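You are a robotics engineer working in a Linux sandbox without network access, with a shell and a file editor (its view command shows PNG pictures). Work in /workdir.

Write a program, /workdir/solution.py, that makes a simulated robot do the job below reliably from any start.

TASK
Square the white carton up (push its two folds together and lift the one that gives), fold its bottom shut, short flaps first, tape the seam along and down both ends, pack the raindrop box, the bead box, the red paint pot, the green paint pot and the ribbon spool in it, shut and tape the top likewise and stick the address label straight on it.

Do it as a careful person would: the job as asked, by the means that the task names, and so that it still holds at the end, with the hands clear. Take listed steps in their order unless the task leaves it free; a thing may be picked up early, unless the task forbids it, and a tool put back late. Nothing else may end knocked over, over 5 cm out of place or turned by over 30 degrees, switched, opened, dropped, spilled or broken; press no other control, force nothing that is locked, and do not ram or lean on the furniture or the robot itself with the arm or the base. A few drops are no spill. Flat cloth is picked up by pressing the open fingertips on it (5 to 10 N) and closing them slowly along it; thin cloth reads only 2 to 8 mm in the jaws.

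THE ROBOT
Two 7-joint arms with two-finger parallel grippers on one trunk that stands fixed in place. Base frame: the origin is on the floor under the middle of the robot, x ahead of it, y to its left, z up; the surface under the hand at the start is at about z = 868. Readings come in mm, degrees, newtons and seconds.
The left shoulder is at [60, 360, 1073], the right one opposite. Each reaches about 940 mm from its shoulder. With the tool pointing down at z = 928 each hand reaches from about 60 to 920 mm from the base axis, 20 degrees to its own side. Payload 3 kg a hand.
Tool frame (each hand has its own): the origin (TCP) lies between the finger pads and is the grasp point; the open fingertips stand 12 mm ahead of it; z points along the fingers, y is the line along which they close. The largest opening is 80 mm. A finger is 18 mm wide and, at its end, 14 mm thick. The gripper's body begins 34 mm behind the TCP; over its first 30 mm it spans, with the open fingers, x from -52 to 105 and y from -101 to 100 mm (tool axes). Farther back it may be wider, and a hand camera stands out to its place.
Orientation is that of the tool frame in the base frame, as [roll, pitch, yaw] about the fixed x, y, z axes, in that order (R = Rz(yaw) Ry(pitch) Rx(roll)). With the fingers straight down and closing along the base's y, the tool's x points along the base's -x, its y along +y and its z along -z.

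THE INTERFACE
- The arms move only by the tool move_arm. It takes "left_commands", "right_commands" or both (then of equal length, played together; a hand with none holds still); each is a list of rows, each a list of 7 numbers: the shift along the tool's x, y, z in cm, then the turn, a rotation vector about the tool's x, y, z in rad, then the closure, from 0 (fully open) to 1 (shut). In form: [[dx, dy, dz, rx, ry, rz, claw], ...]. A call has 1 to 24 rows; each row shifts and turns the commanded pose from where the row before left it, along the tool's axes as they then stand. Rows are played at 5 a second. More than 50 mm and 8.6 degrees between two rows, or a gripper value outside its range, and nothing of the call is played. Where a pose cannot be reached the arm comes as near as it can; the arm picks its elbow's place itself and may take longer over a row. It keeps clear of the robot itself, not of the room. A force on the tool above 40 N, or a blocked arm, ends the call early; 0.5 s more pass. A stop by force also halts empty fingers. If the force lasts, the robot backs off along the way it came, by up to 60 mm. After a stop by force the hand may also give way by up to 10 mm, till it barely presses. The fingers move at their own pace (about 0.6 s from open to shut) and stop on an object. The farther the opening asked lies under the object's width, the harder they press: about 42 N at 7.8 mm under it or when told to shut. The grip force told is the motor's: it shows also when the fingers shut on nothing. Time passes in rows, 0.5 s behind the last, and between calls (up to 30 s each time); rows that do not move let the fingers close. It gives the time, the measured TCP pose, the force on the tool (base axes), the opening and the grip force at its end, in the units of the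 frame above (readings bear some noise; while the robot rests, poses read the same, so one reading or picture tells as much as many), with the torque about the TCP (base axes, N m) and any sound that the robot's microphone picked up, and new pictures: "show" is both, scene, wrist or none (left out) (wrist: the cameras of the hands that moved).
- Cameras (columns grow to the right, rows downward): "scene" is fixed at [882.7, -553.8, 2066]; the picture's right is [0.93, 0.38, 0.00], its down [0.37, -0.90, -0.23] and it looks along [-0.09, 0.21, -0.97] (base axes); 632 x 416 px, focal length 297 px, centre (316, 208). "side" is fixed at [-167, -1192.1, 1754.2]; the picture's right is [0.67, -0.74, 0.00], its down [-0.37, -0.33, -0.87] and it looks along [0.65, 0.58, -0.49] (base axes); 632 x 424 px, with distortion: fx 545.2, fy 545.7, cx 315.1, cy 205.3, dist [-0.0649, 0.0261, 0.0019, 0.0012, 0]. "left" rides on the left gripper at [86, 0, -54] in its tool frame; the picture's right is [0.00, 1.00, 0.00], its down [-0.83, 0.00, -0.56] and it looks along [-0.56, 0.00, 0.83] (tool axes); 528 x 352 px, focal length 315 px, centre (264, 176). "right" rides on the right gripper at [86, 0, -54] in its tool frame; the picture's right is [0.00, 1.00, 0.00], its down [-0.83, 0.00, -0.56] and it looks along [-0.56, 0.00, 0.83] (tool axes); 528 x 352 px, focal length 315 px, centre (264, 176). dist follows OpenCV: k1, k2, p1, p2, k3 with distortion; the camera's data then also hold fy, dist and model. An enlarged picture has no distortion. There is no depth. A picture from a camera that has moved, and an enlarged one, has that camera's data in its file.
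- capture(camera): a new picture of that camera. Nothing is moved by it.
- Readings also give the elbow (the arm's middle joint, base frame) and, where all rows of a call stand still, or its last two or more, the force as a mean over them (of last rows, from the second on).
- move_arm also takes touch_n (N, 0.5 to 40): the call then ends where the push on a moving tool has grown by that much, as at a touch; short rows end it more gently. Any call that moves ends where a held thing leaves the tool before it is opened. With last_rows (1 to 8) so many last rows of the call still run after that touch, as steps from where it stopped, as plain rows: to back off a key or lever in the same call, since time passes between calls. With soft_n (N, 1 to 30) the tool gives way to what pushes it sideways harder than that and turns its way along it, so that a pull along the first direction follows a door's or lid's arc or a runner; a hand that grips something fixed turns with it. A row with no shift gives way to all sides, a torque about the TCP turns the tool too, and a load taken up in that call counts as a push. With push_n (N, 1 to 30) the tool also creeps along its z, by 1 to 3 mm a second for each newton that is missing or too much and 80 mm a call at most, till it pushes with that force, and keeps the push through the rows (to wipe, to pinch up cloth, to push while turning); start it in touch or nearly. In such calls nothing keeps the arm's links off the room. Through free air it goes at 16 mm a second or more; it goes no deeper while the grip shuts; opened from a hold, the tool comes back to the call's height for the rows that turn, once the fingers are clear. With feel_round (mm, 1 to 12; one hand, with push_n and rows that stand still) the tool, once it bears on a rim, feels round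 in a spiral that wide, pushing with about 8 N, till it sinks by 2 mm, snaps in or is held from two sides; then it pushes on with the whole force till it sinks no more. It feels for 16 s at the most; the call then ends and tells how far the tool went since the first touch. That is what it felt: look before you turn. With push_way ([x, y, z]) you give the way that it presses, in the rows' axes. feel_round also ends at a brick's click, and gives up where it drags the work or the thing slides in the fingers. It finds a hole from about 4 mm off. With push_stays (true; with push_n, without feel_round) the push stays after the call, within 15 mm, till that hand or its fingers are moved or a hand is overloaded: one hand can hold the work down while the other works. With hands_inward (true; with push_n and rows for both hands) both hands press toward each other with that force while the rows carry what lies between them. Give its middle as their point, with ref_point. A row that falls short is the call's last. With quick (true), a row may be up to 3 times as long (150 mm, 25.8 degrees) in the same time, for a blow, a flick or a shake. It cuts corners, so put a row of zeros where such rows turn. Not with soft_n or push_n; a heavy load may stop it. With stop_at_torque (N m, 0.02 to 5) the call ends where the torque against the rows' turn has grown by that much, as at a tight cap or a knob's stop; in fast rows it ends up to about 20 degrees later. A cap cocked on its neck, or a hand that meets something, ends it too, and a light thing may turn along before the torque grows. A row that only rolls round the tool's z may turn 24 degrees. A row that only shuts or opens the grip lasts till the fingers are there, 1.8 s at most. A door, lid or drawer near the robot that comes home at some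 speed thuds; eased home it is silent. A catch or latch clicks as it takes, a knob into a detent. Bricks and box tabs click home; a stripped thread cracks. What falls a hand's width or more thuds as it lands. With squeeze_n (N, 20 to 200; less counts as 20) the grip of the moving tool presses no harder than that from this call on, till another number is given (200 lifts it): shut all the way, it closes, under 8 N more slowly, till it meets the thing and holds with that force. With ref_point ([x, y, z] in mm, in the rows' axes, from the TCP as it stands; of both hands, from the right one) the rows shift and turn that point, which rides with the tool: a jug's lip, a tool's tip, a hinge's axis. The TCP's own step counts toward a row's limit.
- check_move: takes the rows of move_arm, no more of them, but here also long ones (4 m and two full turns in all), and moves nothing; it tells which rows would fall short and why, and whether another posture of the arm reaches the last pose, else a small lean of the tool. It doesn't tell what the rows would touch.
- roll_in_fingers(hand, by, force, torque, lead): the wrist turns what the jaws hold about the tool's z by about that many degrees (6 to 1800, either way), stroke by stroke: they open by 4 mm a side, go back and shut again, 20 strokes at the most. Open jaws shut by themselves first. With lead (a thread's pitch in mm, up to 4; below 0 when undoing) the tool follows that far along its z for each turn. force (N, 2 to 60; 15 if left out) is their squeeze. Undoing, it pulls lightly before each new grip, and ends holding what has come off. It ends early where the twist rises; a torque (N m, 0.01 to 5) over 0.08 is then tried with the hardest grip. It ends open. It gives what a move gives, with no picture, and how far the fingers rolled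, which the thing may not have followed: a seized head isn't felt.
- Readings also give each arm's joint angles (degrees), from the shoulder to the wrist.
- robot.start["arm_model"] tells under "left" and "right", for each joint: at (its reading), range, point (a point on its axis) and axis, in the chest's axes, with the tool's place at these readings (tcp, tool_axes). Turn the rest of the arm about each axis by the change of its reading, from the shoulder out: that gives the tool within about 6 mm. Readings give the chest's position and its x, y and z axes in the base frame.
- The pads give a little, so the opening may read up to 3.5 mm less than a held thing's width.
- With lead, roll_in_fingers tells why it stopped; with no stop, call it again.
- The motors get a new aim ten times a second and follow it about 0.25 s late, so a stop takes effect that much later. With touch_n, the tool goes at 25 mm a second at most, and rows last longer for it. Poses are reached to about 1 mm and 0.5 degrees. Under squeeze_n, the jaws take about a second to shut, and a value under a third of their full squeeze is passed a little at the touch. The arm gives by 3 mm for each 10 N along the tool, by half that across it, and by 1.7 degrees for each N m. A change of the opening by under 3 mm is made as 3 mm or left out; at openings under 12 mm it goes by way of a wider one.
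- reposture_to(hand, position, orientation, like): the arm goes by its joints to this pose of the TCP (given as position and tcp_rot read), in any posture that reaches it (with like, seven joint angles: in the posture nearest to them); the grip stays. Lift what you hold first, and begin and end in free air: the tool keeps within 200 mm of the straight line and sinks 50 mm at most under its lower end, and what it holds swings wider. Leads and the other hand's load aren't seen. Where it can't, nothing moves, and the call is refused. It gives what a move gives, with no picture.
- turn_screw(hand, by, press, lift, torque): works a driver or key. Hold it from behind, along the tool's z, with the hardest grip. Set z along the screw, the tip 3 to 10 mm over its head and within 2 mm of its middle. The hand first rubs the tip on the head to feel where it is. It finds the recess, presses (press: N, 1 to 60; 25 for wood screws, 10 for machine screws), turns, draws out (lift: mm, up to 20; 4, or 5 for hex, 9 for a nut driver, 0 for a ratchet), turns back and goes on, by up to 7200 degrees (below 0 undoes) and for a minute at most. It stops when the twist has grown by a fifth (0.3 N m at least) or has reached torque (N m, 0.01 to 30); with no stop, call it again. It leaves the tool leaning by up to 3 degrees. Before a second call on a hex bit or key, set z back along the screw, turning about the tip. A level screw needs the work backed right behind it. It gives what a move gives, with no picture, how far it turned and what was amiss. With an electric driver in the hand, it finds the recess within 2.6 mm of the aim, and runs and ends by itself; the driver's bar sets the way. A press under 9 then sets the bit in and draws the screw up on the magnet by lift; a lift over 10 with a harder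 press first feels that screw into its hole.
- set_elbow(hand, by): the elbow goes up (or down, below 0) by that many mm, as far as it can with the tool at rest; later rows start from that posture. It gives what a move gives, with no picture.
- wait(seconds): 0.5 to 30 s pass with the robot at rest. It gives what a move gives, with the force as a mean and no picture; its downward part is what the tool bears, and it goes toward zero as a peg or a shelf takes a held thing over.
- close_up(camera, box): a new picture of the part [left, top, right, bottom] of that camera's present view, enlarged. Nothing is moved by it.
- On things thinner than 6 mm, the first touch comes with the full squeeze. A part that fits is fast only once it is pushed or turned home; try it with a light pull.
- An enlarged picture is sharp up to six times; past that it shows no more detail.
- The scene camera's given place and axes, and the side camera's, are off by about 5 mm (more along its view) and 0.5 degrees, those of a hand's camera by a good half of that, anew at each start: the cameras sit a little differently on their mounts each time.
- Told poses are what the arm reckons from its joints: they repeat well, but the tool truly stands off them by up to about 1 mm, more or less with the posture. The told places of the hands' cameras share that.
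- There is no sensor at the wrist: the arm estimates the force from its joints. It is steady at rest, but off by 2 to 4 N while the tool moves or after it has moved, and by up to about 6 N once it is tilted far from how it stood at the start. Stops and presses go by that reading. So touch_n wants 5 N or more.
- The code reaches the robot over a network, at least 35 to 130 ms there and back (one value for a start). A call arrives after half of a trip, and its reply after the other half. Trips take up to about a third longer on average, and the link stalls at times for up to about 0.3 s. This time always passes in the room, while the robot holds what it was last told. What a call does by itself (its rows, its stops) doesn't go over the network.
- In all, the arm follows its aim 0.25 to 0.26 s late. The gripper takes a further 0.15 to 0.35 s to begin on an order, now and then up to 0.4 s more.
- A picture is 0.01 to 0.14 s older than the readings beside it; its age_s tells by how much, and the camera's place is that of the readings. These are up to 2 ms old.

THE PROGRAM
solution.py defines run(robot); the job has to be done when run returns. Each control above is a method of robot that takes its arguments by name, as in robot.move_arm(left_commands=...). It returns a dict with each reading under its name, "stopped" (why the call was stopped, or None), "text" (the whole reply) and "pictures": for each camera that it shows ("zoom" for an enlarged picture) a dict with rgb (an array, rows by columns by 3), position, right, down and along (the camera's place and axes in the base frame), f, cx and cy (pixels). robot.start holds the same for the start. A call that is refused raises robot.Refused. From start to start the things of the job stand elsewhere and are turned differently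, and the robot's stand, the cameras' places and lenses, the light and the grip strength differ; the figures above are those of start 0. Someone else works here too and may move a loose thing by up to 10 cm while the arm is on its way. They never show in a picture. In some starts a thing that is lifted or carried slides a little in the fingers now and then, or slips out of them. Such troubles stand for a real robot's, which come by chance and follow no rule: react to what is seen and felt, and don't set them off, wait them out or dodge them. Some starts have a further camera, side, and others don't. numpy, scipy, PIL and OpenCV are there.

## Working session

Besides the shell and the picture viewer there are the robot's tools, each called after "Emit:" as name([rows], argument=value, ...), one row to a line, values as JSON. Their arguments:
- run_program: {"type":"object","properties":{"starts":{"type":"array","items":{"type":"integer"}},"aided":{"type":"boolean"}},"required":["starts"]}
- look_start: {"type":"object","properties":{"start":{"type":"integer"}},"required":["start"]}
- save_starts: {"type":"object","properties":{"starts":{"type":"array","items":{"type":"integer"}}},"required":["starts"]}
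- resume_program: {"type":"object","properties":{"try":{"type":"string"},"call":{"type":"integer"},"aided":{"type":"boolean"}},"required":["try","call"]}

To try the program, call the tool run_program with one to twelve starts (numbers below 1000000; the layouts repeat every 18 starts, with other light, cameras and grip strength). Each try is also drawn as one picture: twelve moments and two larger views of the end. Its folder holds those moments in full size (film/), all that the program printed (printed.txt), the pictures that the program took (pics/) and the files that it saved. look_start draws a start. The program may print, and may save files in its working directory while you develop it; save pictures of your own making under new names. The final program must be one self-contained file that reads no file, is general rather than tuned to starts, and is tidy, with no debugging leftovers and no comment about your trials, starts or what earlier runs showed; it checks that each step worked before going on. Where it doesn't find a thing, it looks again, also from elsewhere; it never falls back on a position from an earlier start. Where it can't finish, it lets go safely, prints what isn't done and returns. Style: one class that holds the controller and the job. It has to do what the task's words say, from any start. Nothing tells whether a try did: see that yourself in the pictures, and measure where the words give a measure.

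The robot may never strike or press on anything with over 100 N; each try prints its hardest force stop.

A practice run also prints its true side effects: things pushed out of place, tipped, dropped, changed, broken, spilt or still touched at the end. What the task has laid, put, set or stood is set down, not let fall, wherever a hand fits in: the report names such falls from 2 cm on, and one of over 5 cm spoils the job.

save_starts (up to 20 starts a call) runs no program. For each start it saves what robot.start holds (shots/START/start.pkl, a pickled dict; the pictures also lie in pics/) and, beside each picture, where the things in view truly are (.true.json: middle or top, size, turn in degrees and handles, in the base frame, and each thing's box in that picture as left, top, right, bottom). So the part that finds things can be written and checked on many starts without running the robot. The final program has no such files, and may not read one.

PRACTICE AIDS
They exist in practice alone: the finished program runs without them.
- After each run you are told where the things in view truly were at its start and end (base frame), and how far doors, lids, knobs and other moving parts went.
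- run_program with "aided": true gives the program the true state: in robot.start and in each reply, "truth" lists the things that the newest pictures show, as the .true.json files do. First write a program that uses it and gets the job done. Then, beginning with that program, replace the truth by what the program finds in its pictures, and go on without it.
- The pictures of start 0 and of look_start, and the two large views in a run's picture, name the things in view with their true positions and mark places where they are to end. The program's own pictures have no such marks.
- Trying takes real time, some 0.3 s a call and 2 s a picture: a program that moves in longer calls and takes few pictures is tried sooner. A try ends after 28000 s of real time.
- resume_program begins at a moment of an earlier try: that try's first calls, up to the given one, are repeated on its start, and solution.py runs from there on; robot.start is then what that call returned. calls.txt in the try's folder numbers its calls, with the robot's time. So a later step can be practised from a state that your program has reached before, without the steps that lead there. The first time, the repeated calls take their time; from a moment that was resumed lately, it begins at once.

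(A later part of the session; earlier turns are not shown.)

Emit:
run_program(starts=[14004,14005,14007,14008,14009,14011,14012,14013,14015,14017,14019,14020])

```text
start 14004: the program ran to its end; ended at 1615 s after 1007 calls; force stops 0; side effects: none; picture: runs/141_start14004/film.png
truly, at the start (base frame, mm): white carton middle [710.0, -180.0, 870.0], turned -90.0 degrees; raindrop box middle [727.0, -8.0, 884.0], turned -114.0 degrees; white carton inside top [670.0, -180.0, 971.0], turned -90.0 degrees; bead box middle [681.0, 227.0, 885.0], turned -100.0 degrees; red paint pot middle [606.0, 247.0, 890.0], turned -168.0 degrees; green paint pot middle [767.0, 183.0, 890.0], turned 91.0 degrees; ribbon spool middle [631.0, -23.0, 881.0], turned -124.0 degrees; address label middle [858.0, 50.0, 943.0], turned -90.0 degrees; white carton left bottom flap middle [618.0, -165.0, 877.0], turned to 0.0 degrees (shut 90.0, open 0.0); white carton front bottom flap middle [614.0, -180.0, 870.0], turned to 0.0 degrees (shut 90.0, open 0.0); white carton back bottom flap middle [614.0, -380.0, 881.0], turned to 0.0 degrees (shut 90.0, open 0.0); white carton left wall middle [710.0, -165.0, 877.0], turned to 2.0 degrees (shut 90.0, open 0.0); white carton right bottom flap middle [617.0, -395.0, 873.0], turned to -0.0 degrees (shut 90.0, open 0.0); label feeder middle [881.0, 50.0, 905.0], turned -90.0 degrees; white carton back wall middle [710.0, -380.0, 881.0], turned to 178.0 degrees (shut 90.0, open 0.0); white carton right wall middle [710.0, -395.0, 873.0], turned to 2.0 degrees (shut 90.0, open 0.0)
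truly, at the end (base frame, mm): white carton middle [634.0, -35.0, 915.0], turned 7.0 degrees; raindrop box middle [655.0, -194.0, 891.0], turned -173.0 degrees; white carton inside top [646.0, -136.0, 876.0], turned 7.0 degrees; bead box middle [638.0, -64.0, 893.0], turned 98.0 degrees; green paint pot middle [620.0, -127.0, 898.0], turned -117.0 degrees; ribbon spool middle [653.0, -180.0, 920.0], turned -157.0 degrees; address label middle [632.0, -86.0, 963.0], turned -82.0 degrees
truly, parts that move: white carton left bottom flap turns from 90 (shut) to 0 (open) degrees: 0 at the start, 0 to 106.2 on the way, 89.8 at the end; white carton front bottom flap turns from 90 (shut) to 0 (open) degrees: 0 at the start, -22.3 to 90.2 on the way, 90 at the end; white carton back bottom flap turns from 90 (shut) to 0 (open) degrees: 0 at the start, -23.7 to 90.2 on the way, 90 at the end; white carton left wall turns from 90 (shut) to 0 (open) degrees: 2 at the start, 2 to 104.1 on the way, 89.8 at the end; white carton right bottom flap turns from 90 (shut) to 0 (open) degrees: -0 at the start, -0.2 to 107.3 on the way, 89.8 at the end; white carton back wall turns from 90 (shut) to 0 (open) degrees: 178 at the start, 75.9 to 178 on the way, 90.2 at the end; white carton right wall turns from 90 (shut) to 0 (open) degrees: 2 at the start, 2 to 104.1 on the way, 89.8 at the end; white carton left top flap turns from 90 (shut) to 0 (open) degrees: 0 at the start, 0 to 103.2 on the way, 89.8 at the end
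The carton is packed, taped and labelled.

start 14005: the program ran to its end; ended at 1510 s after 973 calls; force stops 0; side effects: none; picture: runs/141_start14005/film.png
truly, at the start (base frame, mm): white carton middle [610.0, -237.0, 870.0], turned -89.0 degrees; raindrop box middle [635.0, 225.0, 884.0], turned -89.0 degrees; white carton inside top [571.0, -238.0, 971.0], turned -89.0 degrees; bead box middle [565.0, 88.0, 885.0], turned 86.0 degrees; red paint pot middle [813.0, -143.0, 890.0], turned -177.0 degrees; green paint pot middle [663.0, 37.0, 890.0], turned 67.0 degrees; ribbon spool middle [628.0, -52.0, 881.0], turned -79.0 degrees; address label middle [765.0, 21.0, 943.0], turned -98.0 degrees; white carton back bottom flap middle [518.0, -439.0, 881.0], turned to 0.0 degrees (shut 90.0, open 0.0); white carton right bottom flap middle [522.0, -454.0, 873.0], turned to -0.0 degrees (shut 90.0, open 0.0); white carton left bottom flap middle [518.0, -224.0, 877.0], turned to 0.0 degrees (shut 90.0, open 0.0); white carton front bottom flap middle [514.0, -239.0, 870.0], turned to 0.0 degrees (shut 90.0, open 0.0); white carton back wall middle [615.0, -437.0, 881.0], turned to 178.0 degrees (shut 90.0, open 0.0); white carton left wall middle [610.0, -222.0, 877.0], turned to 2.0 degrees (shut 90.0, open 0.0); label feeder middle [787.0, 18.0, 905.0], turned -98.0 degrees; white carton back top flap middle [711.0, -435.0, 881.0], turned to 0.0 degrees (shut 90.0, open 0.0)
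truly, at the end (base frame, mm): white carton middle [545.0, -95.0, 915.0], turned 12.0 degrees; raindrop box middle [580.0, -250.0, 891.0], turned -168.0 degrees; white carton inside top [566.0, -195.0, 876.0], turned 12.0 degrees; bead box middle [554.0, -124.0, 893.0], turned -78.0 degrees; red paint pot middle [591.0, -182.0, 898.0], turned -20.0 degrees; green paint pot middle [540.0, -188.0, 898.0], turned 43.0 degrees; ribbon spool middle [577.0, -233.0, 920.0], turned -118.0 degrees; address label middle [559.0, -146.0, 963.0], turned -77.0 degrees; white carton left top flap middle [503.0, -207.0, 957.0], turned to 89.8 degrees (shut 90.0, open 0.0); white carton back top flap middle [581.0, -244.0, 961.0], turned to 89.7 degrees (shut 90.0, open 0.0); white carton left wall middle [454.0, -219.0, 915.0], turned to 88.5 degrees (shut 90.0, open 0.0); white carton back wall middle [592.0, -294.0, 915.0], turned to 91.5 degrees (shut 90.0, open 0.0); open cardboard box middle [717.0, 528.0, 988.0], turned -87.0 degrees; red tape gun middle [611.0, -625.0, 897.0], turned 13.0 degrees
truly, parts that move: white carton back bottom flap turns from 90 (shut) to 0 (open) degrees: 0 at the start, -20.3 to 90.2 on the way, 90 at the end; white carton right bottom flap turns from 90 (shut) to 0 (open) degrees: -0 at the start, -1.3 to 105.9 on the way, 89.8 at the end; white carton left bottom flap turns from 90 (shut) to 0 (open) degrees: 0 at the start, -1.4 to 106.4 on the way, 89.8 at the end; white carton front bottom flap turns from 90 (shut) to 0 (open) degrees: 0 at the start, -19.7 to 90.2 on the way, 90 at the end; white carton back wall turns from 90 (shut) to 0 (open) degrees: 178 at the start, 88.1 to 178 on the way, 91.5 at the end; white carton left wall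 turns from 90 (shut) to 0 (open) degrees: 2 at the start, 2 to 91.9 on the way, 88.5 at the end; white carton back top flap turns from 90 (shut) to 0 (open) degrees: 0 at the start, -17.4 to 90.2 on the way, 89.7 at the end; white carton left top flap turns from 90 (shut) to 0 (open) degrees: 0 at the start, 0 to 103.2 on the way, 89.8 at the end
The carton is packed, taped and labelled.

start 14007: the program ran to its end; ended at 1475 s after 944 calls; force stops 0; side effects: none; picture: runs/141_start14007/film.png
truly, at the start (base frame, mm): white carton middle [610.0, -245.0, 870.0], turned -93.0 degrees; raindrop box middle [646.0, -61.0, 884.0], turned -24.0 degrees; white carton inside top [571.0, -243.0, 971.0], turned -93.0 degrees; bead box middle [727.0, 41.0, 885.0], turned -145.0 degrees; red paint pot middle [523.0, -15.0, 890.0], turned -58.0 degrees; green paint pot middle [520.0, 229.0, 890.0], turned -169.0 degrees; ribbon spool middle [517.0, 145.0, 881.0], turned -143.0 degrees; address label middle [816.0, -88.0, 943.0], turned -86.0 degrees; white carton left bottom flap middle [519.0, -225.0, 877.0], turned to 0.0 degrees (shut 90.0, open 0.0); white carton front bottom flap middle [514.0, -240.0, 870.0], turned to 0.0 degrees (shut 90.0, open 0.0); white carton back bottom flap middle [504.0, -440.0, 881.0], turned to 0.0 degrees (shut 90.0, open 0.0); white carton right bottom flap middle [507.0, -455.0, 873.0], turned to -0.0 degrees (shut 90.0, open 0.0); white carton left wall middle [611.0, -230.0, 877.0], turned to 2.0 degrees (shut 90.0, open 0.0); white carton back wall middle [600.0, -445.0, 881.0], turned to 178.0 degrees (shut 90.0, open 0.0)
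truly, at the end (base frame, mm): white carton middle [494.0, -169.0, 915.0], turned 14.0 degrees; raindrop box middle [535.0, -320.0, 891.0], turned -166.0 degrees; white carton inside top [518.0, -267.0, 876.0], turned 14.0 degrees; bead box middle [504.0, -194.0, 893.0], turned 104.0 degrees; red paint pot middle [544.0, -246.0, 898.0], turned 59.0 degrees; green paint pot middle [491.0, -261.0, 898.0], turned -89.0 degrees; ribbon spool middle [531.0, -303.0, 920.0], turned 142.0 degrees; address label middle [511.0, -217.0, 963.0], turned -76.0 degrees; white carton left top flap middle [456.0, -282.0, 957.0], turned to 89.8 degrees (shut 90.0, open 0.0); white carton back top flap middle [536.0, -316.0, 961.0], turned to 89.7 degrees (shut 90.0, open 0.0); white carton left wall middle [408.0, -295.0, 915.0], turned to 88.5 degrees (shut 90.0, open 0.0); white carton back wall middle [548.0, -365.0, 915.0], turned to 91.5 degrees (shut 90.0, open 0.0); white carton front top flap middle [506.0, -218.0, 961.0], turned to 90.0 degrees (shut 90.0, open 0.0); white carton right top flap middle [585.0, -252.0, 957.0], turned to 89.8 degrees (shut 90.0, open 0.0); white carton left bottom flap middle [456.0, -282.0, 873.0], turned to 89.8 degrees (shut 90.0, open 0.0); white carton back bottom flap middle [536.0, -316.0, 870.0], turned to 90.0 degrees (shut 90.0, open 0.0)
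truly, parts that move: white carton left bottom flap turns from 90 (shut) to 0 (open) degrees: 0 at the start, 0 to 107.3 on the way, 89.8 at the end; white carton front bottom flap turns from 90 (shut) to 0 (open) degrees: 0 at the start, -23.9 to 90.2 on the way, 90 at the end; white carton back bottom flap turns from 90 (shut) to 0 (open) degrees: 0 at the start, -24.1 to 90.2 on the way, 90 at the end; white carton right bottom flap turns from 90 (shut) to 0 (open) degrees: -0 at the start, -0.2 to 106.4 on the way, 89.8 at the end; white carton left wall turns from 90 (shut) to 0 (open) degrees: 2 at the start, 2 to 104.9 on the way, 88.5 at the end; white carton back wall turns from 90 (shut) to 0 (open) degrees: 178 at the start, 75.1 to 178 on the way, 91.5 at the end; white carton left top flap turns from 90 (shut) to 0 (open) degrees: 0 at the start, 0 to 103.2 on the way, 89.8 at the end; third bench drawer slides from 0 (shut) to 360 (open) mm: 0 at the start, 0 to 0 on the way, 0 at the end
The carton is packed, taped and labelled.

start 14008: the program ran to its end; ended at 1518 s after 979 calls; force stops 0; side effects: none; picture: runs/141_start14008/film.png
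truly, at the start (base frame, mm): raindrop box middle [488.0, 1.0, 884.0], turned 112.0 degrees; white carton inside top [506.0, -233.0, 971.0], turned -70.0 degrees; bead box middle [730.0, 78.0, 885.0], turned -44.0 degrees; red paint pot middle [597.0, -11.0, 890.0], turned 131.0 degrees; green paint pot middle [773.0, -174.0, 890.0], turned -84.0 degrees; ribbon spool middle [619.0, 100.0, 881.0], turned -98.0 degrees; address label middle [754.0, -50.0, 943.0], turned -90.0 degrees; white carton left bottom flap middle [452.0, -237.0, 877.0], turned to 0.0 degrees (shut 90.0, open 0.0); white carton front bottom flap middle [453.0, -253.0, 870.0], turned to 0.0 degrees (shut 90.0, open 0.0); white carton back bottom flap middle [523.0, -440.0, 881.0], turned to 0.0 degrees (shut 90.0, open 0.0); white carton left wall middle [538.0, -205.0, 877.0], turned to 2.0 degrees (shut 90.0, open 0.0); white carton right bottom flap middle [532.0, -453.0, 873.0], turned to -0.0 degrees (shut 90.0, open 0.0); white carton back wall middle [613.0, -407.0, 881.0], turned to 178.0 degrees (shut 90.0, open 0.0); open cardboard box middle [717.0, 478.0, 988.0], turned -87.0 degrees; white carton left top flap middle [625.0, -173.0, 877.0], turned to 0.0 degrees (shut 90.0, open 0.0); white carton front top flap middle [634.0, -186.0, 870.0], turned to 0.0 degrees (shut 90.0, open 0.0)
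truly, at the end (base frame, mm): white carton middle [517.0, -150.0, 915.0], turned 13.0 degrees; raindrop box middle [553.0, -306.0, 891.0], turned 13.0 degrees; white carton inside top [540.0, -250.0, 876.0], turned 13.0 degrees; bead box middle [524.0, -179.0, 893.0], turned 103.0 degrees; red paint pot middle [563.0, -234.0, 898.0], turned -171.0 degrees; green paint pot middle [514.0, -247.0, 898.0], turned 163.0 degrees; address label middle [520.0, -200.0, 963.0], turned -77.0 degrees; white carton left top flap middle [475.0, -264.0, 957.0], turned to 89.8 degrees (shut 90.0, open 0.0); white carton back top flap middle [551.0, -299.0, 961.0], turned to 89.6 degrees (shut 90.0, open 0.0); white carton left wall middle [426.0, -276.0, 915.0], turned to 89.9 degrees (shut 90.0, open 0.0); white carton back wall middle [563.0, -349.0, 915.0], turned to 90.1 degrees (shut 90.0, open 0.0); white carton front top flap middle [528.0, -200.0, 961.0], turned to 90.0 degrees (shut 90.0, open 0.0); open cardboard box middle [717.0, 478.0, 988.0], turned -87.0 degrees; white carton left bottom flap middle [475.0, -264.0, 873.0], turned to 89.8 degrees (shut 90.0, open 0.0); white carton right top flap middle [604.0, -235.0, 957.0], turned to 89.8 degrees (shut 90.0, open 0.0); white carton back bottom flap middle [551.0, -299.0, 870.0], turned to 90.0 degrees (shut 90.0, open 0.0)
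truly, parts that move: white carton left bottom flap turns from 90 (shut) to 0 (open) degrees: 0 at the start, 0 to 106.9 on the way, 89.8 at the end; white carton front bottom flap turns from 90 (shut) to 0 (open) degrees: 0 at the start, -23.1 to 90.2 on the way, 90 at the end; white carton back bottom flap turns from 90 (shut) to 0 (open) degrees: 0 at the start, -23.8 to 90.2 on the way, 90 at the end; white carton left wall turns from 90 (shut) to 0 (open) degrees: 2 at the start, 2 to 104 on the way, 89.9 at the end; white carton right bottom flap turns from 90 (shut) to 0 (open) degrees: -0 at the start, -0.7 to 106.5 on the way, 89.8 at the end; white carton back wall turns from 90 (shut) to 0 (open) degrees: 178 at the start, 76 to 178 on the way, 90.1 at the end; white carton left top flap turns from 90 (shut) to 0 (open) degrees: 0 at the start, 0 to 103.2 on the way, 89.8 at the end; white carton front top flap turns from 90 (shut) to 0 (open) degrees: 0 at the start, -17.1 to 90.2 on the way, 90 at the end
The carton is packed, taped and labelled.

start 14009: the program ran to its end; ended at 1279 s after 809 calls; force stops 0; side effects: none; picture: runs/141_start14009/film.png
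truly, at the start (base frame, mm): white carton middle [557.0, -238.0, 870.0], turned -89.0 degrees; raindrop box middle [563.0, -57.0, 884.0], turned 42.0 degrees; white carton inside top [518.0, -239.0, 971.0], turned -89.0 degrees; bead box middle [551.0, 173.0, 885.0], turned 36.0 degrees; red paint pot middle [422.0, -64.0, 890.0], turned -17.0 degrees; green paint pot middle [499.0, 43.0, 890.0], turned 160.0 degrees; ribbon spool middle [631.0, 45.0, 881.0], turned 176.0 degrees; address label middle [730.0, 12.0, 943.0], turned -106.0 degrees; white carton back wall middle [563.0, -438.0, 881.0], turned to 178.0 degrees (shut 90.0, open 0.0); white carton back bottom flap middle [466.0, -441.0, 881.0], turned to 0.0 degrees (shut 90.0, open 0.0); white carton back top flap middle [659.0, -436.0, 881.0], turned to 0.0 degrees (shut 90.0, open 0.0); white carton right bottom flap middle [471.0, -456.0, 873.0], turned to -0.0 degrees (shut 90.0, open 0.0); white carton left wall middle [557.0, -223.0, 877.0], turned to 2.0 degrees (shut 90.0, open 0.0); white carton left bottom flap middle [465.0, -226.0, 877.0], turned to 0.0 degrees (shut 90.0, open 0.0); white carton front bottom flap middle [461.0, -241.0, 870.0], turned to 0.0 degrees (shut 90.0, open 0.0); white carton left top flap middle [649.0, -221.0, 877.0], turned to 0.0 degrees (shut 90.0, open 0.0)
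truly, at the end (base frame, mm): white carton middle [516.0, -101.0, 915.0], turned 14.0 degrees; raindrop box middle [560.0, -256.0, 891.0], turned 14.0 degrees; white carton inside top [541.0, -199.0, 876.0], turned 14.0 degrees; bead box middle [526.0, -128.0, 893.0], turned 104.0 degrees; red paint pot middle [567.0, -183.0, 898.0], turned 54.0 degrees; green paint pot middle [517.0, -193.0, 898.0], turned -49.0 degrees; ribbon spool middle [554.0, -236.0, 920.0], turned 100.0 degrees; address label middle [730.0, 12.0, 943.0], turned -106.0 degrees; white carton back top flap middle [562.0, -257.0, 991.0], turned to 53.2 degrees (shut 90.0, open 0.0); open cardboard box middle [667.0, 528.0, 988.0], turned -87.0 degrees; white carton left top flap middle [480.0, -213.0, 958.0], turned to 89.0 degrees (shut 90.0, open 0.0); white carton left wall middle [431.0, -227.0, 915.0], turned to 88.2 degrees (shut 90.0, open 0.0); white carton back wall middle [572.0, -296.0, 915.0], turned to 91.8 degrees (shut 90.0, open 0.0); white carton front top flap middle [526.0, -140.0, 991.0], turned to 53.2 degrees (shut 90.0, open 0.0)
truly, parts that move: white carton back wall turns from 90 (shut) to 0 (open) degrees: 178 at the start, 76.4 to 178 on the way, 91.8 at the end; white carton back bottom flap turns from 90 (shut) to 0 (open) degrees: 0 at the start, -22.4 to 90.2 on the way, 90 at the end; white carton back top flap turns from 90 (shut) to 0 (open) degrees: 0 at the start, -17.5 to 90.2 on the way, 53.2 at the end; white carton right bottom flap turns from 90 (shut) to 0 (open) degrees: -0 at the start, -1.3 to 104.9 on the way, 89.8 at the end; white carton left wall turns from 90 (shut) to 0 (open) degrees: 2 at the start, 2 to 103.6 on the way, 88.2 at the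 end; white carton left bottom flap turns from 90 (shut) to 0 (open) degrees: 0 at the start, -0.6 to 108.1 on the way, 89.8 at the end; white carton front bottom flap turns from 90 (shut) to 0 (open) degrees: 0 at the start, -21.5 to 90.2 on the way, 90 at the end; white carton left top flap turns from 90 (shut) to 0 (open) degrees: 0 at the start, 0 to 103.1 on the way, 89 at the end
Setback: stopped in row 6 (right hand): the held thing left the tool; the commanded pose is now the measured one
Setback: could not find the tape gun
Not done: tape its top; stick the label on

start 14011: the program ran to its end; ended at 1399 s after 927 calls; force stops 0; side effects: none; picture: runs/141_start14011/film.png
truly, at the start (base frame, mm): white carton middle [660.0, -130.0, 870.0], turned -90.0 degrees; raindrop box middle [650.0, 55.0, 884.0], turned -87.0 degrees; white carton inside top [620.0, -130.0, 971.0], turned -90.0 degrees; bead box middle [719.0, 172.0, 885.0], turned 91.0 degrees; red paint pot middle [608.0, 285.0, 890.0], turned 53.0 degrees; green paint pot middle [545.0, 125.0, 890.0], turned -90.0 degrees; ribbon spool middle [645.0, 167.0, 881.0], turned -178.0 degrees; address label middle [808.0, 100.0, 943.0], turned -90.0 degrees; white carton back bottom flap middle [564.0, -330.0, 881.0], turned to 0.0 degrees (shut 90.0, open 0.0); white carton front bottom flap middle [564.0, -130.0, 870.0], turned to 0.0 degrees (shut 90.0, open 0.0); white carton right bottom flap middle [567.0, -345.0, 873.0], turned to -0.0 degrees (shut 90.0, open 0.0); white carton left bottom flap middle [568.0, -115.0, 877.0], turned to 0.0 degrees (shut 90.0, open 0.0); white carton back wall middle [660.0, -330.0, 881.0], turned to 178.0 degrees (shut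 90.0, open 0.0); white carton right wall middle [660.0, -345.0, 873.0], turned to 2.0 degrees (shut 90.0, open 0.0); white carton left wall middle [660.0, -115.0, 877.0], turned to 2.0 degrees (shut 90.0, open 0.0); white carton back top flap middle [756.0, -330.0, 881.0], turned to 0.0 degrees (shut 90.0, open 0.0)
truly, at the end (base frame, mm): white carton middle [596.0, -32.0, 915.0], turned 11.0 degrees; raindrop box middle [628.0, -186.0, 891.0], turned -169.0 degrees; white carton inside top [616.0, -132.0, 876.0], turned 11.0 degrees; bead box middle [602.0, -58.0, 893.0], turned -79.0 degrees; red paint pot middle [641.0, -111.0, 898.0], turned 110.0 degrees; ribbon spool middle [624.0, -169.0, 920.0], turned 103.0 degrees; address label middle [606.0, -81.0, 963.0], turned -78.0 degrees
truly, parts that move: white carton back bottom flap turns from 90 (shut) to 0 (open) degrees: 0 at the start, -24 to 90.2 on the way, 90 at the end; white carton front bottom flap turns from 90 (shut) to 0 (open) degrees: 0 at the start, -23.6 to 90.2 on the way, 90 at the end; white carton right bottom flap turns from 90 (shut) to 0 (open) degrees: -0 at the start, -0.2 to 107.7 on the way, 89.8 at the end; white carton left bottom flap turns from 90 (shut) to 0 (open) degrees: 0 at the start, 0 to 107.7 on the way, 89.8 at the end; white carton back wall turns from 90 (shut) to 0 (open) degrees: 178 at the start, 74.7 to 178 on the way, 90.3 at the end; white carton right wall turns from 90 (shut) to 0 (open) degrees: 2 at the start, 2 to 105.3 on the way, 89.7 at the end; white carton left wall turns from 90 (shut) to 0 (open) degrees: 2 at the start, 2 to 105.3 on the way, 89.7 at the end; white carton back top flap turns from 90 (shut) to 0 (open) degrees: 0 at the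 start, -17.2 to 90.2 on the way, 89.7 at the end
The carton is packed, taped and labelled.

start 14012: the program ran to its end; ended at 1543 s after 966 calls; force stops 0; side effects: none; picture: runs/141_start14012/film.png
truly, at the start (base frame, mm): raindrop box middle [450.0, 10.0, 884.0], turned -150.0 degrees; white carton inside top [520.0, -280.0, 971.0], turned -90.0 degrees; bead box middle [606.0, -15.0, 885.0], turned -148.0 degrees; red paint pot middle [426.0, 121.0, 890.0], turned 10.0 degrees; green paint pot middle [607.0, 82.0, 890.0], turned 20.0 degrees; ribbon spool middle [508.0, 117.0, 881.0], turned 32.0 degrees; address label middle [708.0, -50.0, 943.0], turned -90.0 degrees; open cardboard box middle [667.0, 478.0, 988.0], turned -87.0 degrees; white carton back bottom flap middle [464.0, -480.0, 881.0], turned to 0.0 degrees (shut 90.0, open 0.0); white carton left bottom flap middle [468.0, -265.0, 877.0], turned to 0.0 degrees (shut 90.0, open 0.0); white carton front bottom flap middle [464.0, -280.0, 870.0], turned to 0.0 degrees (shut 90.0, open 0.0); white carton right bottom flap middle [468.0, -495.0, 873.0], turned to -0.0 degrees (shut 90.0, open 0.0); white carton back wall middle [560.0, -480.0, 881.0], turned to 178.0 degrees (shut 90.0, open 0.0); white carton left wall middle [560.0, -265.0, 877.0], turned to 2.0 degrees (shut 90.0, open 0.0); white carton back top flap middle [656.0, -480.0, 881.0], turned to 0.0 degrees (shut 90.0, open 0.0); white carton left top flap middle [652.0, -265.0, 877.0], turned to 0.0 degrees (shut 90.0, open 0.0)
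truly, at the end (base frame, mm): white carton middle [499.0, -165.0, 915.0], turned 13.0 degrees; raindrop box middle [540.0, -316.0, 891.0], turned 14.0 degrees; white carton inside top [523.0, -264.0, 876.0], turned 13.0 degrees; bead box middle [510.0, -191.0, 893.0], turned -76.0 degrees; red paint pot middle [550.0, -243.0, 898.0], turned 69.0 degrees; green paint pot middle [503.0, -258.0, 898.0], turned 158.0 degrees; ribbon spool middle [537.0, -299.0, 920.0], turned -44.0 degrees; address label middle [509.0, -214.0, 963.0], turned -76.0 degrees; white carton left top flap middle [461.0, -277.0, 957.0], turned to 89.8 degrees (shut 90.0, open 0.0); white carton back top flap middle [541.0, -312.0, 961.0], turned to 89.7 degrees (shut 90.0, open 0.0); white carton left wall middle [412.0, -290.0, 915.0], turned to 88.3 degrees (shut 90.0, open 0.0); white carton back wall middle [552.0, -361.0, 915.0], turned to 91.7 degrees (shut 90.0, open 0.0); open cardboard box middle [667.0, 478.0, 988.0], turned -87.0 degrees; white carton front top flap middle [511.0, -214.0, 961.0], turned to 90.0 degrees (shut 90.0, open 0.0); white carton right top flap middle [591.0, -249.0, 957.0], turned to 89.8 degrees (shut 90.0, open 0.0); white carton left bottom flap middle [461.0, -277.0, 873.0], turned to 89.8 degrees (shut 90.0, open 0.0)
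truly, parts that move: white carton back bottom flap turns from 90 (shut) to 0 (open) degrees: 0 at the start, -23.2 to 90.2 on the way, 90 at the end; white carton left bottom flap turns from 90 (shut) to 0 (open) degrees: 0 at the start, -0.2 to 108 on the way, 89.8 at the end; white carton front bottom flap turns from 90 (shut) to 0 (open) degrees: 0 at the start, -22.4 to 90.2 on the way, 90 at the end; white carton right bottom flap turns from 90 (shut) to 0 (open) degrees: -0 at the start, -1.2 to 105.8 on the way, 89.8 at the end; white carton back wall turns from 90 (shut) to 0 (open) degrees: 178 at the start, 76.1 to 178 on the way, 91.7 at the end; white carton left wall turns from 90 (shut) to 0 (open) degrees: 2 at the start, 2 to 103.9 on the way, 88.3 at the end; white carton back top flap turns from 90 (shut) to 0 (open) degrees: 0 at the start, -18 to 90.2 on the way, 89.7 at the end; white carton left top flap turns from 90 (shut) to 0 (open) degrees: 0 at the start, 0 to 103.2 on the way, 89.8 at the end
Setback: the green paint pot slipped out
The carton is packed, taped and labelled.

start 14013: the program ran to its end; ended at 1476 s after 987 calls; force stops 0; side effects: none; picture: runs/141_start14013/film.png
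truly, at the start (base frame, mm): white carton middle [725.0, -197.0, 870.0], turned -104.0 degrees; raindrop box middle [730.0, 9.0, 884.0], turned 17.0 degrees; white carton inside top [687.0, -187.0, 971.0], turned -104.0 degrees; bead box middle [701.0, 164.0, 885.0], turned -5.0 degrees; red paint pot middle [647.0, 241.0, 890.0], turned 9.0 degrees; green paint pot middle [520.0, 59.0, 890.0], turned 46.0 degrees; ribbon spool middle [606.0, 117.0, 881.0], turned -147.0 degrees; address label middle [871.0, -29.0, 943.0], turned -88.0 degrees; white carton back bottom flap middle [582.0, -366.0, 881.0], turned to 0.0 degrees (shut 90.0, open 0.0); white carton right bottom flap middle [582.0, -382.0, 873.0], turned to -0.0 degrees (shut 90.0, open 0.0); white carton front bottom flap middle [632.0, -173.0, 870.0], turned to 0.0 degrees (shut 90.0, open 0.0); white carton back wall middle [676.0, -390.0, 881.0], turned to 178.0 degrees (shut 90.0, open 0.0); white carton left bottom flap middle [640.0, -159.0, 877.0], turned to 0.0 degrees (shut 90.0, open 0.0); white carton right wall middle [672.0, -405.0, 873.0], turned to 2.0 degrees (shut 90.0, open 0.0); white carton left wall middle [729.0, -182.0, 877.0], turned to 2.0 degrees (shut 90.0, open 0.0); white carton back top flap middle [769.0, -414.0, 881.0], turned to 0.0 degrees (shut 90.0, open 0.0)
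truly, at the end (base frame, mm): white carton middle [575.0, -100.0, 915.0], turned 10.0 degrees; raindrop box middle [605.0, -255.0, 891.0], turned 10.0 degrees; white carton inside top [592.0, -201.0, 876.0], turned 10.0 degrees; bead box middle [581.0, -126.0, 893.0], turned 100.0 degrees; red paint pot middle [618.0, -182.0, 898.0], turned 65.0 degrees; green paint pot middle [566.0, -192.0, 898.0], turned -88.0 degrees; ribbon spool middle [602.0, -237.0, 920.0], turned 133.0 degrees; address label middle [579.0, -155.0, 963.0], turned -80.0 degrees; white carton left top flap middle [530.0, -210.0, 957.0], turned to 89.8 degrees (shut 90.0, open 0.0); white carton left wall middle [480.0, -221.0, 915.0], turned to 88.2 degrees (shut 90.0, open 0.0); white carton back top flap middle [607.0, -250.0, 961.0], turned to 89.7 degrees (shut 90.0, open 0.0); white carton back wall middle [616.0, -300.0, 915.0], turned to 91.8 degrees (shut 90.0, open 0.0)
truly, parts that move: white carton back bottom flap turns from 90 (shut) to 0 (open) degrees: 0 at the start, -23.8 to 90.2 on the way, 90 at the end; white carton right bottom flap turns from 90 (shut) to 0 (open) degrees: -0 at the start, -0 to 106.7 on the way, 89.8 at the end; white carton front bottom flap turns from 90 (shut) to 0 (open) degrees: 0 at the start, -23.2 to 90.2 on the way, 90 at the end; white carton back wall turns from 90 (shut) to 0 (open) degrees: 178 at the start, 75.4 to 178 on the way, 91.8 at the end; white carton left bottom flap turns from 90 (shut) to 0 (open) degrees: 0 at the start, 0 to 107.5 on the way, 89.8 at the end; white carton right wall turns from 90 (shut) to 0 (open) degrees: 2 at the start, 2 to 104.6 on the way, 88.2 at the end; white carton left wall turns from 90 (shut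) to 0 (open) degrees: 2 at the start, 2 to 104.6 on the way, 88.2 at the end; white carton back top flap turns from 90 (shut) to 0 (open) degrees: 0 at the start, -17.7 to 90.2 on the way, 89.7 at the end
The carton is packed, taped and labelled.

start 14015: the program ran to its end; ended at 1412 s after 905 calls; force stops 0; side effects: none; picture: runs/141_start14015/film.png
truly, at the start (base frame, mm): white carton middle [660.0, -130.0, 870.0], turned -90.0 degrees; raindrop box middle [707.0, 53.0, 884.0], turned -52.0 degrees; white carton inside top [620.0, -130.0, 971.0], turned -90.0 degrees; bead box middle [682.0, 155.0, 885.0], turned -31.0 degrees; red paint pot middle [522.0, 42.0, 890.0], turned -38.0 degrees; green paint pot middle [527.0, 277.0, 890.0], turned 173.0 degrees; ribbon spool middle [711.0, 240.0, 881.0], turned -138.0 degrees; address label middle [808.0, 100.0, 943.0], turned -90.0 degrees; white carton back bottom flap middle [564.0, -330.0, 881.0], turned to 0.0 degrees (shut 90.0, open 0.0); white carton right bottom flap middle [567.0, -345.0, 873.0], turned to -0.0 degrees (shut 90.0, open 0.0); white carton back wall middle [660.0, -330.0, 881.0], turned to 178.0 degrees (shut 90.0, open 0.0); white carton left bottom flap middle [568.0, -115.0, 877.0], turned to 0.0 degrees (shut 90.0, open 0.0); white carton front bottom flap middle [564.0, -130.0, 870.0], turned to 0.0 degrees (shut 90.0, open 0.0); white carton left wall middle [660.0, -115.0, 877.0], turned to 2.0 degrees (shut 90.0, open 0.0); white carton back top flap middle [756.0, -330.0, 881.0], turned to 0.0 degrees (shut 90.0, open 0.0); white carton left top flap middle [752.0, -115.0, 877.0], turned to 0.0 degrees (shut 90.0, open 0.0)
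truly, at the end (base frame, mm): white carton middle [596.0, -29.0, 915.0], turned 10.0 degrees; raindrop box middle [628.0, -184.0, 891.0], turned -170.0 degrees; white carton inside top [613.0, -129.0, 876.0], turned 10.0 degrees; red paint pot middle [642.0, -110.0, 898.0], turned 16.0 degrees; green paint pot middle [587.0, -119.0, 898.0], turned -43.0 degrees; address label middle [608.0, -79.0, 963.0], turned -81.0 degrees
truly, parts that move: white carton back bottom flap turns from 90 (shut) to 0 (open) degrees: 0 at the start, -23.5 to 90.2 on the way, 90 at the end; white carton right bottom flap turns from 90 (shut) to 0 (open) degrees: -0 at the start, -0 to 106.5 on the way, 89.8 at the end; white carton back wall turns from 90 (shut) to 0 (open) degrees: 178 at the start, 75 to 178 on the way, 91.3 at the end; white carton left bottom flap turns from 90 (shut) to 0 (open) degrees: 0 at the start, 0 to 107.2 on the way, 89.8 at the end; white carton front bottom flap turns from 90 (shut) to 0 (open) degrees: 0 at the start, -24.3 to 90.2 on the way, 90 at the end; white carton left wall turns from 90 (shut) to 0 (open) degrees: 2 at the start, 2 to 105 on the way, 88.7 at the end; white carton back top flap turns from 90 (shut) to 0 (open) degrees: 0 at the start, -17.9 to 90.2 on the way, 89.7 at the end; white carton left top flap turns from 90 (shut) to 0 (open) degrees: 0 at the start, 0 to 103.2 on the way, 89.8 at the end
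The carton is packed, taped and labelled.

start 14017: the program ran to its end; ended at 1366 s after 845 calls; force stops 2, the hardest at 42 N; side effects: none; picture: runs/141_start14017/film.png
truly, at the start (base frame, mm): white carton middle [660.0, -80.0, 870.0], turned -90.0 degrees; raindrop box middle [681.0, 88.0, 884.0], turned 57.0 degrees; white carton inside top [620.0, -80.0, 971.0], turned -90.0 degrees; bead box middle [653.0, 230.0, 885.0], turned -104.0 degrees; red paint pot middle [560.0, 86.0, 890.0], turned 61.0 degrees; green paint pot middle [641.0, 294.0, 890.0], turned 172.0 degrees; ribbon spool middle [526.0, 324.0, 881.0], turned 68.0 degrees; address label middle [808.0, 150.0, 943.0], turned -90.0 degrees; white carton back bottom flap middle [564.0, -280.0, 881.0], turned to 0.0 degrees (shut 90.0, open 0.0); white carton right bottom flap middle [568.0, -295.0, 873.0], turned to -0.0 degrees (shut 90.0, open 0.0); white carton back wall middle [660.0, -280.0, 881.0], turned to 178.0 degrees (shut 90.0, open 0.0); white carton front bottom flap middle [564.0, -80.0, 870.0], turned to 0.0 degrees (shut 90.0, open 0.0); white carton left bottom flap middle [568.0, -65.0, 877.0], turned to 0.0 degrees (shut 90.0, open 0.0); white carton right wall middle [660.0, -295.0, 873.0], turned to 2.0 degrees (shut 90.0, open 0.0); white carton left wall middle [660.0, -65.0, 877.0], turned to 2.0 degrees (shut 90.0, open 0.0); white carton back top flap middle [756.0, -280.0, 881.0], turned to 0.0 degrees (shut 90.0, open 0.0)
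truly, at the end (base frame, mm): white carton middle [586.0, 4.0, 915.0], turned 11.0 degrees; raindrop box middle [613.0, -147.0, 891.0], turned 10.0 degrees; white carton inside top [606.0, -96.0, 876.0], turned 11.0 degrees; bead box middle [635.0, -64.0, 893.0], turned 54.0 degrees; red paint pot middle [575.0, -84.0, 898.0], turned -155.0 degrees; green paint pot middle [615.0, -136.0, 930.0], turned 93.0 degrees; ribbon spool middle [593.0, -34.0, 895.0], turned -147.0 degrees; address label middle [808.0, 150.0, 943.0], turned -90.0 degrees; white carton back top flap middle [627.0, -209.0, 1010.0], turned to -14.9 degrees (shut 90.0, open 0.0)
truly, parts that move: white carton back bottom flap turns from 90 (shut) to 0 (open) degrees: 0 at the start, -24.1 to 90.2 on the way, 90 at the end; white carton right bottom flap turns from 90 (shut) to 0 (open) degrees: -0 at the start, -0 to 107.2 on the way, 89.8 at the end; white carton back wall turns from 90 (shut) to 0 (open) degrees: 178 at the start, 75.4 to 178 on the way, 90 at the end; white carton front bottom flap turns from 90 (shut) to 0 (open) degrees: 0 at the start, -24.3 to 90.2 on the way, 90 at the end; white carton left bottom flap turns from 90 (shut) to 0 (open) degrees: 0 at the start, 0 to 106.9 on the way, 89.8 at the end; white carton right wall turns from 90 (shut) to 0 (open) degrees: 2 at the start, 2 to 104.6 on the way, 90 at the end; white carton left wall turns from 90 (shut) to 0 (open) degrees: 2 at the start, 2 to 104.6 on the way, 90 at the end; white carton back top flap turns from 90 (shut) to 0 (open) degrees: 0 at the start, -16.7 to 5.9 on the way, -14.9 at the end
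Setback: a flap is jammed
Setback: a flap is jammed
Setback: a flap is jammed
Setback: could not fold the flaps in
Not done: fold its top shut; tape its top; stick the label on

start 14019: the program ran to its end; ended at 1376 s after 887 calls; force stops 0; side effects: none; picture: runs/141_start14019/film.png
truly, at the start (base frame, mm): raindrop box middle [560.0, 39.0, 884.0], turned -80.0 degrees; white carton inside top [619.0, -176.0, 971.0], turned -90.0 degrees; bead box middle [550.0, 170.0, 885.0], turned -34.0 degrees; red paint pot middle [541.0, 258.0, 890.0], turned 60.0 degrees; green paint pot middle [674.0, 215.0, 890.0], turned 97.0 degrees; ribbon spool middle [746.0, 258.0, 881.0], turned 1.0 degrees; address label middle [772.0, 88.0, 943.0], turned -104.0 degrees; label feeder middle [794.0, 82.0, 905.0], turned -104.0 degrees; white carton left bottom flap middle [566.0, -161.0, 877.0], turned to 0.0 degrees (shut 90.0, open 0.0); white carton back bottom flap middle [563.0, -376.0, 881.0], turned to 0.0 degrees (shut 90.0, open 0.0); white carton front bottom flap middle [563.0, -176.0, 870.0], turned to 0.0 degrees (shut 90.0, open 0.0); white carton right bottom flap middle [567.0, -391.0, 873.0], turned to -0.0 degrees (shut 90.0, open 0.0); white carton left wall middle [659.0, -161.0, 877.0], turned to 2.0 degrees (shut 90.0, open 0.0); white carton back wall middle [660.0, -376.0, 881.0], turned to 178.0 degrees (shut 90.0, open 0.0); white carton left top flap middle [751.0, -160.0, 877.0], turned to 0.0 degrees (shut 90.0, open 0.0); white carton back top flap middle [756.0, -375.0, 881.0], turned to 0.0 degrees (shut 90.0, open 0.0)
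truly, at the end (base frame, mm): white carton middle [603.0, -30.0, 915.0], turned 10.0 degrees; raindrop box middle [631.0, -189.0, 891.0], turned -171.0 degrees; white carton inside top [620.0, -130.0, 876.0], turned 10.0 degrees; bead box middle [608.0, -59.0, 893.0], turned 100.0 degrees; ribbon spool middle [628.0, -170.0, 920.0], turned -110.0 degrees; address label middle [604.0, -82.0, 963.0], turned -80.0 degrees
truly, parts that move: white carton left bottom flap turns from 90 (shut) to 0 (open) degrees: 0 at the start, 0 to 107.7 on the way, 89.8 at the end; white carton back bottom flap turns from 90 (shut) to 0 (open) degrees: 0 at the start, -23.7 to 90.2 on the way, 90 at the end; white carton front bottom flap turns from 90 (shut) to 0 (open) degrees: 0 at the start, -23 to 90.2 on the way, 90 at the end; white carton right bottom flap turns from 90 (shut) to 0 (open) degrees: -0 at the start, -0.2 to 106.3 on the way, 89.8 at the end; white carton left wall turns from 90 (shut) to 0 (open) degrees: 2 at the start, 2 to 103.8 on the way, 89.8 at the end; white carton back wall turns from 90 (shut) to 0 (open) degrees: 178 at the start, 76.2 to 178 on the way, 90.2 at the end; white carton left top flap turns from 90 (shut) to 0 (open) degrees: 0 at the start, 0 to 103.2 on the way, 89.8 at the end; white carton back top flap turns from 90 (shut) to 0 (open) degrees: 0 at the start, -17.2 to 90.2 on the way, 89.7 at the end
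The carton is packed, taped and labelled.

start 14020: the program ran to its end; ended at 1549 s after 996 calls; force stops 0; side effects: none; picture: runs/141_start14020/film.png
truly, at the start (base frame, mm): white carton middle [659.0, -290.0, 870.0], turned -108.0 degrees; raindrop box middle [674.0, 168.0, 884.0], turned -52.0 degrees; white carton inside top [622.0, -278.0, 971.0], turned -108.0 degrees; bead box middle [566.0, 32.0, 885.0], turned 126.0 degrees; red paint pot middle [486.0, -194.0, 890.0], turned -109.0 degrees; green paint pot middle [567.0, -48.0, 890.0], turned -76.0 degrees; ribbon spool middle [653.0, -52.0, 881.0], turned -156.0 degrees; address label middle [805.0, -77.0, 943.0], turned -84.0 degrees; white carton back bottom flap middle [506.0, -451.0, 881.0], turned to 0.0 degrees (shut 90.0, open 0.0); white carton right bottom flap middle [505.0, -466.0, 873.0], turned to -0.0 degrees (shut 90.0, open 0.0); white carton left bottom flap middle [576.0, -247.0, 877.0], turned to 0.0 degrees (shut 90.0, open 0.0); white carton front bottom flap middle [568.0, -261.0, 870.0], turned to 0.0 degrees (shut 90.0, open 0.0); white carton back wall middle [598.0, -480.0, 881.0], turned to 178.0 degrees (shut 90.0, open 0.0); white carton right wall middle [593.0, -495.0, 873.0], turned to 2.0 degrees (shut 90.0, open 0.0); white carton left wall middle [664.0, -276.0, 877.0], turned to 2.0 degrees (shut 90.0, open 0.0); label feeder middle [828.0, -74.0, 905.0], turned -84.0 degrees
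truly, at the end (base frame, mm): white carton middle [498.0, -169.0, 915.0], turned 14.0 degrees; raindrop box middle [535.0, -324.0, 891.0], turned -166.0 degrees; white carton inside top [522.0, -268.0, 876.0], turned 14.0 degrees; bead box middle [504.0, -199.0, 893.0], turned -76.0 degrees; red paint pot middle [543.0, -257.0, 898.0], turned -54.0 degrees; green paint pot middle [494.0, -265.0, 898.0], turned 43.0 degrees; ribbon spool middle [531.0, -307.0, 920.0], turned 127.0 degrees; address label middle [507.0, -220.0, 963.0], turned -77.0 degrees; white carton left top flap middle [458.0, -284.0, 957.0], turned to 89.8 degrees (shut 90.0, open 0.0); white carton back top flap middle [534.0, -318.0, 961.0], turned to 89.7 degrees (shut 90.0, open 0.0); white carton left wall middle [408.0, -296.0, 915.0], turned to 89.9 degrees (shut 90.0, open 0.0); white carton back wall middle [546.0, -367.0, 915.0], turned to 90.1 degrees (shut 90.0, open 0.0); white carton front top flap middle [510.0, -219.0, 961.0], turned to 90.0 degrees (shut 90.0, open 0.0); white carton right top flap middle [586.0, -253.0, 957.0], turned to 89.8 degrees (shut 90.0, open 0.0); white carton left bottom flap middle [458.0, -284.0, 873.0], turned to 89.8 degrees (shut 90.0, open 0.0); white carton back bottom flap middle [534.0, -318.0, 870.0], turned to 90.0 degrees (shut 90.0, open 0.0)
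truly, parts that move: white carton back bottom flap turns from 90 (shut) to 0 (open) degrees: 0 at the start, -21.9 to 90.2 on the way, 90 at the end; white carton right bottom flap turns from 90 (shut) to 0 (open) degrees: -0 at the start, -1.4 to 105.4 on the way, 89.8 at the end; white carton left bottom flap turns from 90 (shut) to 0 (open) degrees: 0 at the start, -1.5 to 107.2 on the way, 89.8 at the end; white carton front bottom flap turns from 90 (shut) to 0 (open) degrees: 0 at the start, -22.3 to 90.2 on the way, 90 at the end; white carton back wall turns from 90 (shut) to 0 (open) degrees: 178 at the start, 86.6 to 178 on the way, 90.1 at the end; white carton right wall turns from 90 (shut) to 0 (open) degrees: 2 at the start, 2 to 93.4 on the way, 89.9 at the end; white carton left wall turns from 90 (shut) to 0 (open) degrees: 2 at the start, 2 to 93.4 on the way, 89.9 at the end; third bench drawer slides from 0 (shut) to 360 (open) mm: 0 at the start, 0 to 0 on the way, 0 at the end
The carton is packed, taped and labelled.
```

```bash
cd /workdir; ls runs | tail -15; ls runs/141_start14009 | head; cat runs/141_start14009/printed.txt | tail -30; wc -l dev/*.py | tail -50
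```

```text
138_start13021
139_start13021
140_start13021
141_start14004
141_start14005
141_start14007
141_start14008
141_start14009
141_start14011
141_start14012
141_start14013
141_start14015
141_start14017
141_start14019
141_start14020
calls.txt
film
film.png
pics
printed.txt
solution.py
Setback: stopped in row 6 (right hand): the held thing left the tool; the commanded pose is now the measured one
Setback: could not find the tape gun
Not done: tape its top; stick the label on
    12 dev/sheet.py
    13 dev/st.py
     9 dev/stages.py
     2 dev/sub.py
     3 dev/t1.py
    20 dev/t2.py
    32 dev/t3.py
     8 dev/tdrag.py
    44 dev/v1.py
     9 dev/v10.py
    13 dev/v11.py
    28 dev/v12.py
    18 dev/v13.py
    39 dev/v14.py
    16 dev/v15.py
    31 dev/v16.py
    14 dev/v17.py
    12 dev/v18.py
    10 dev/v19.py
    14 dev/v2.py
    13 dev/v20.py
    25 dev/v21.py
    11 dev/v22.py
    19 dev/v23.py
    11 dev/v24.py
    29 dev/v25.py
    61 dev/v26.py
     9 dev/v27.py
     8 dev/v28.py
    26 dev/v29.py
    36 dev/v3.py
    18 dev/v30.py
    14 dev/v31.py
    10 dev/v32.py
    13 dev/v4.py
     9 dev/v5.py
    14 dev/v6.py
     8 dev/v7.py
     7 dev/v8.py
     8 dev/v9.py
    17 dev/w1.py
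    12 dev/w1b.py
    16 dev/w2.py
    16 dev/w3.py
    22 dev/w4.py
     9 dev/w5.py
    16 dev/w6.py
    11 dev/w7.py
    13 dev/x.py
  4334 total
```

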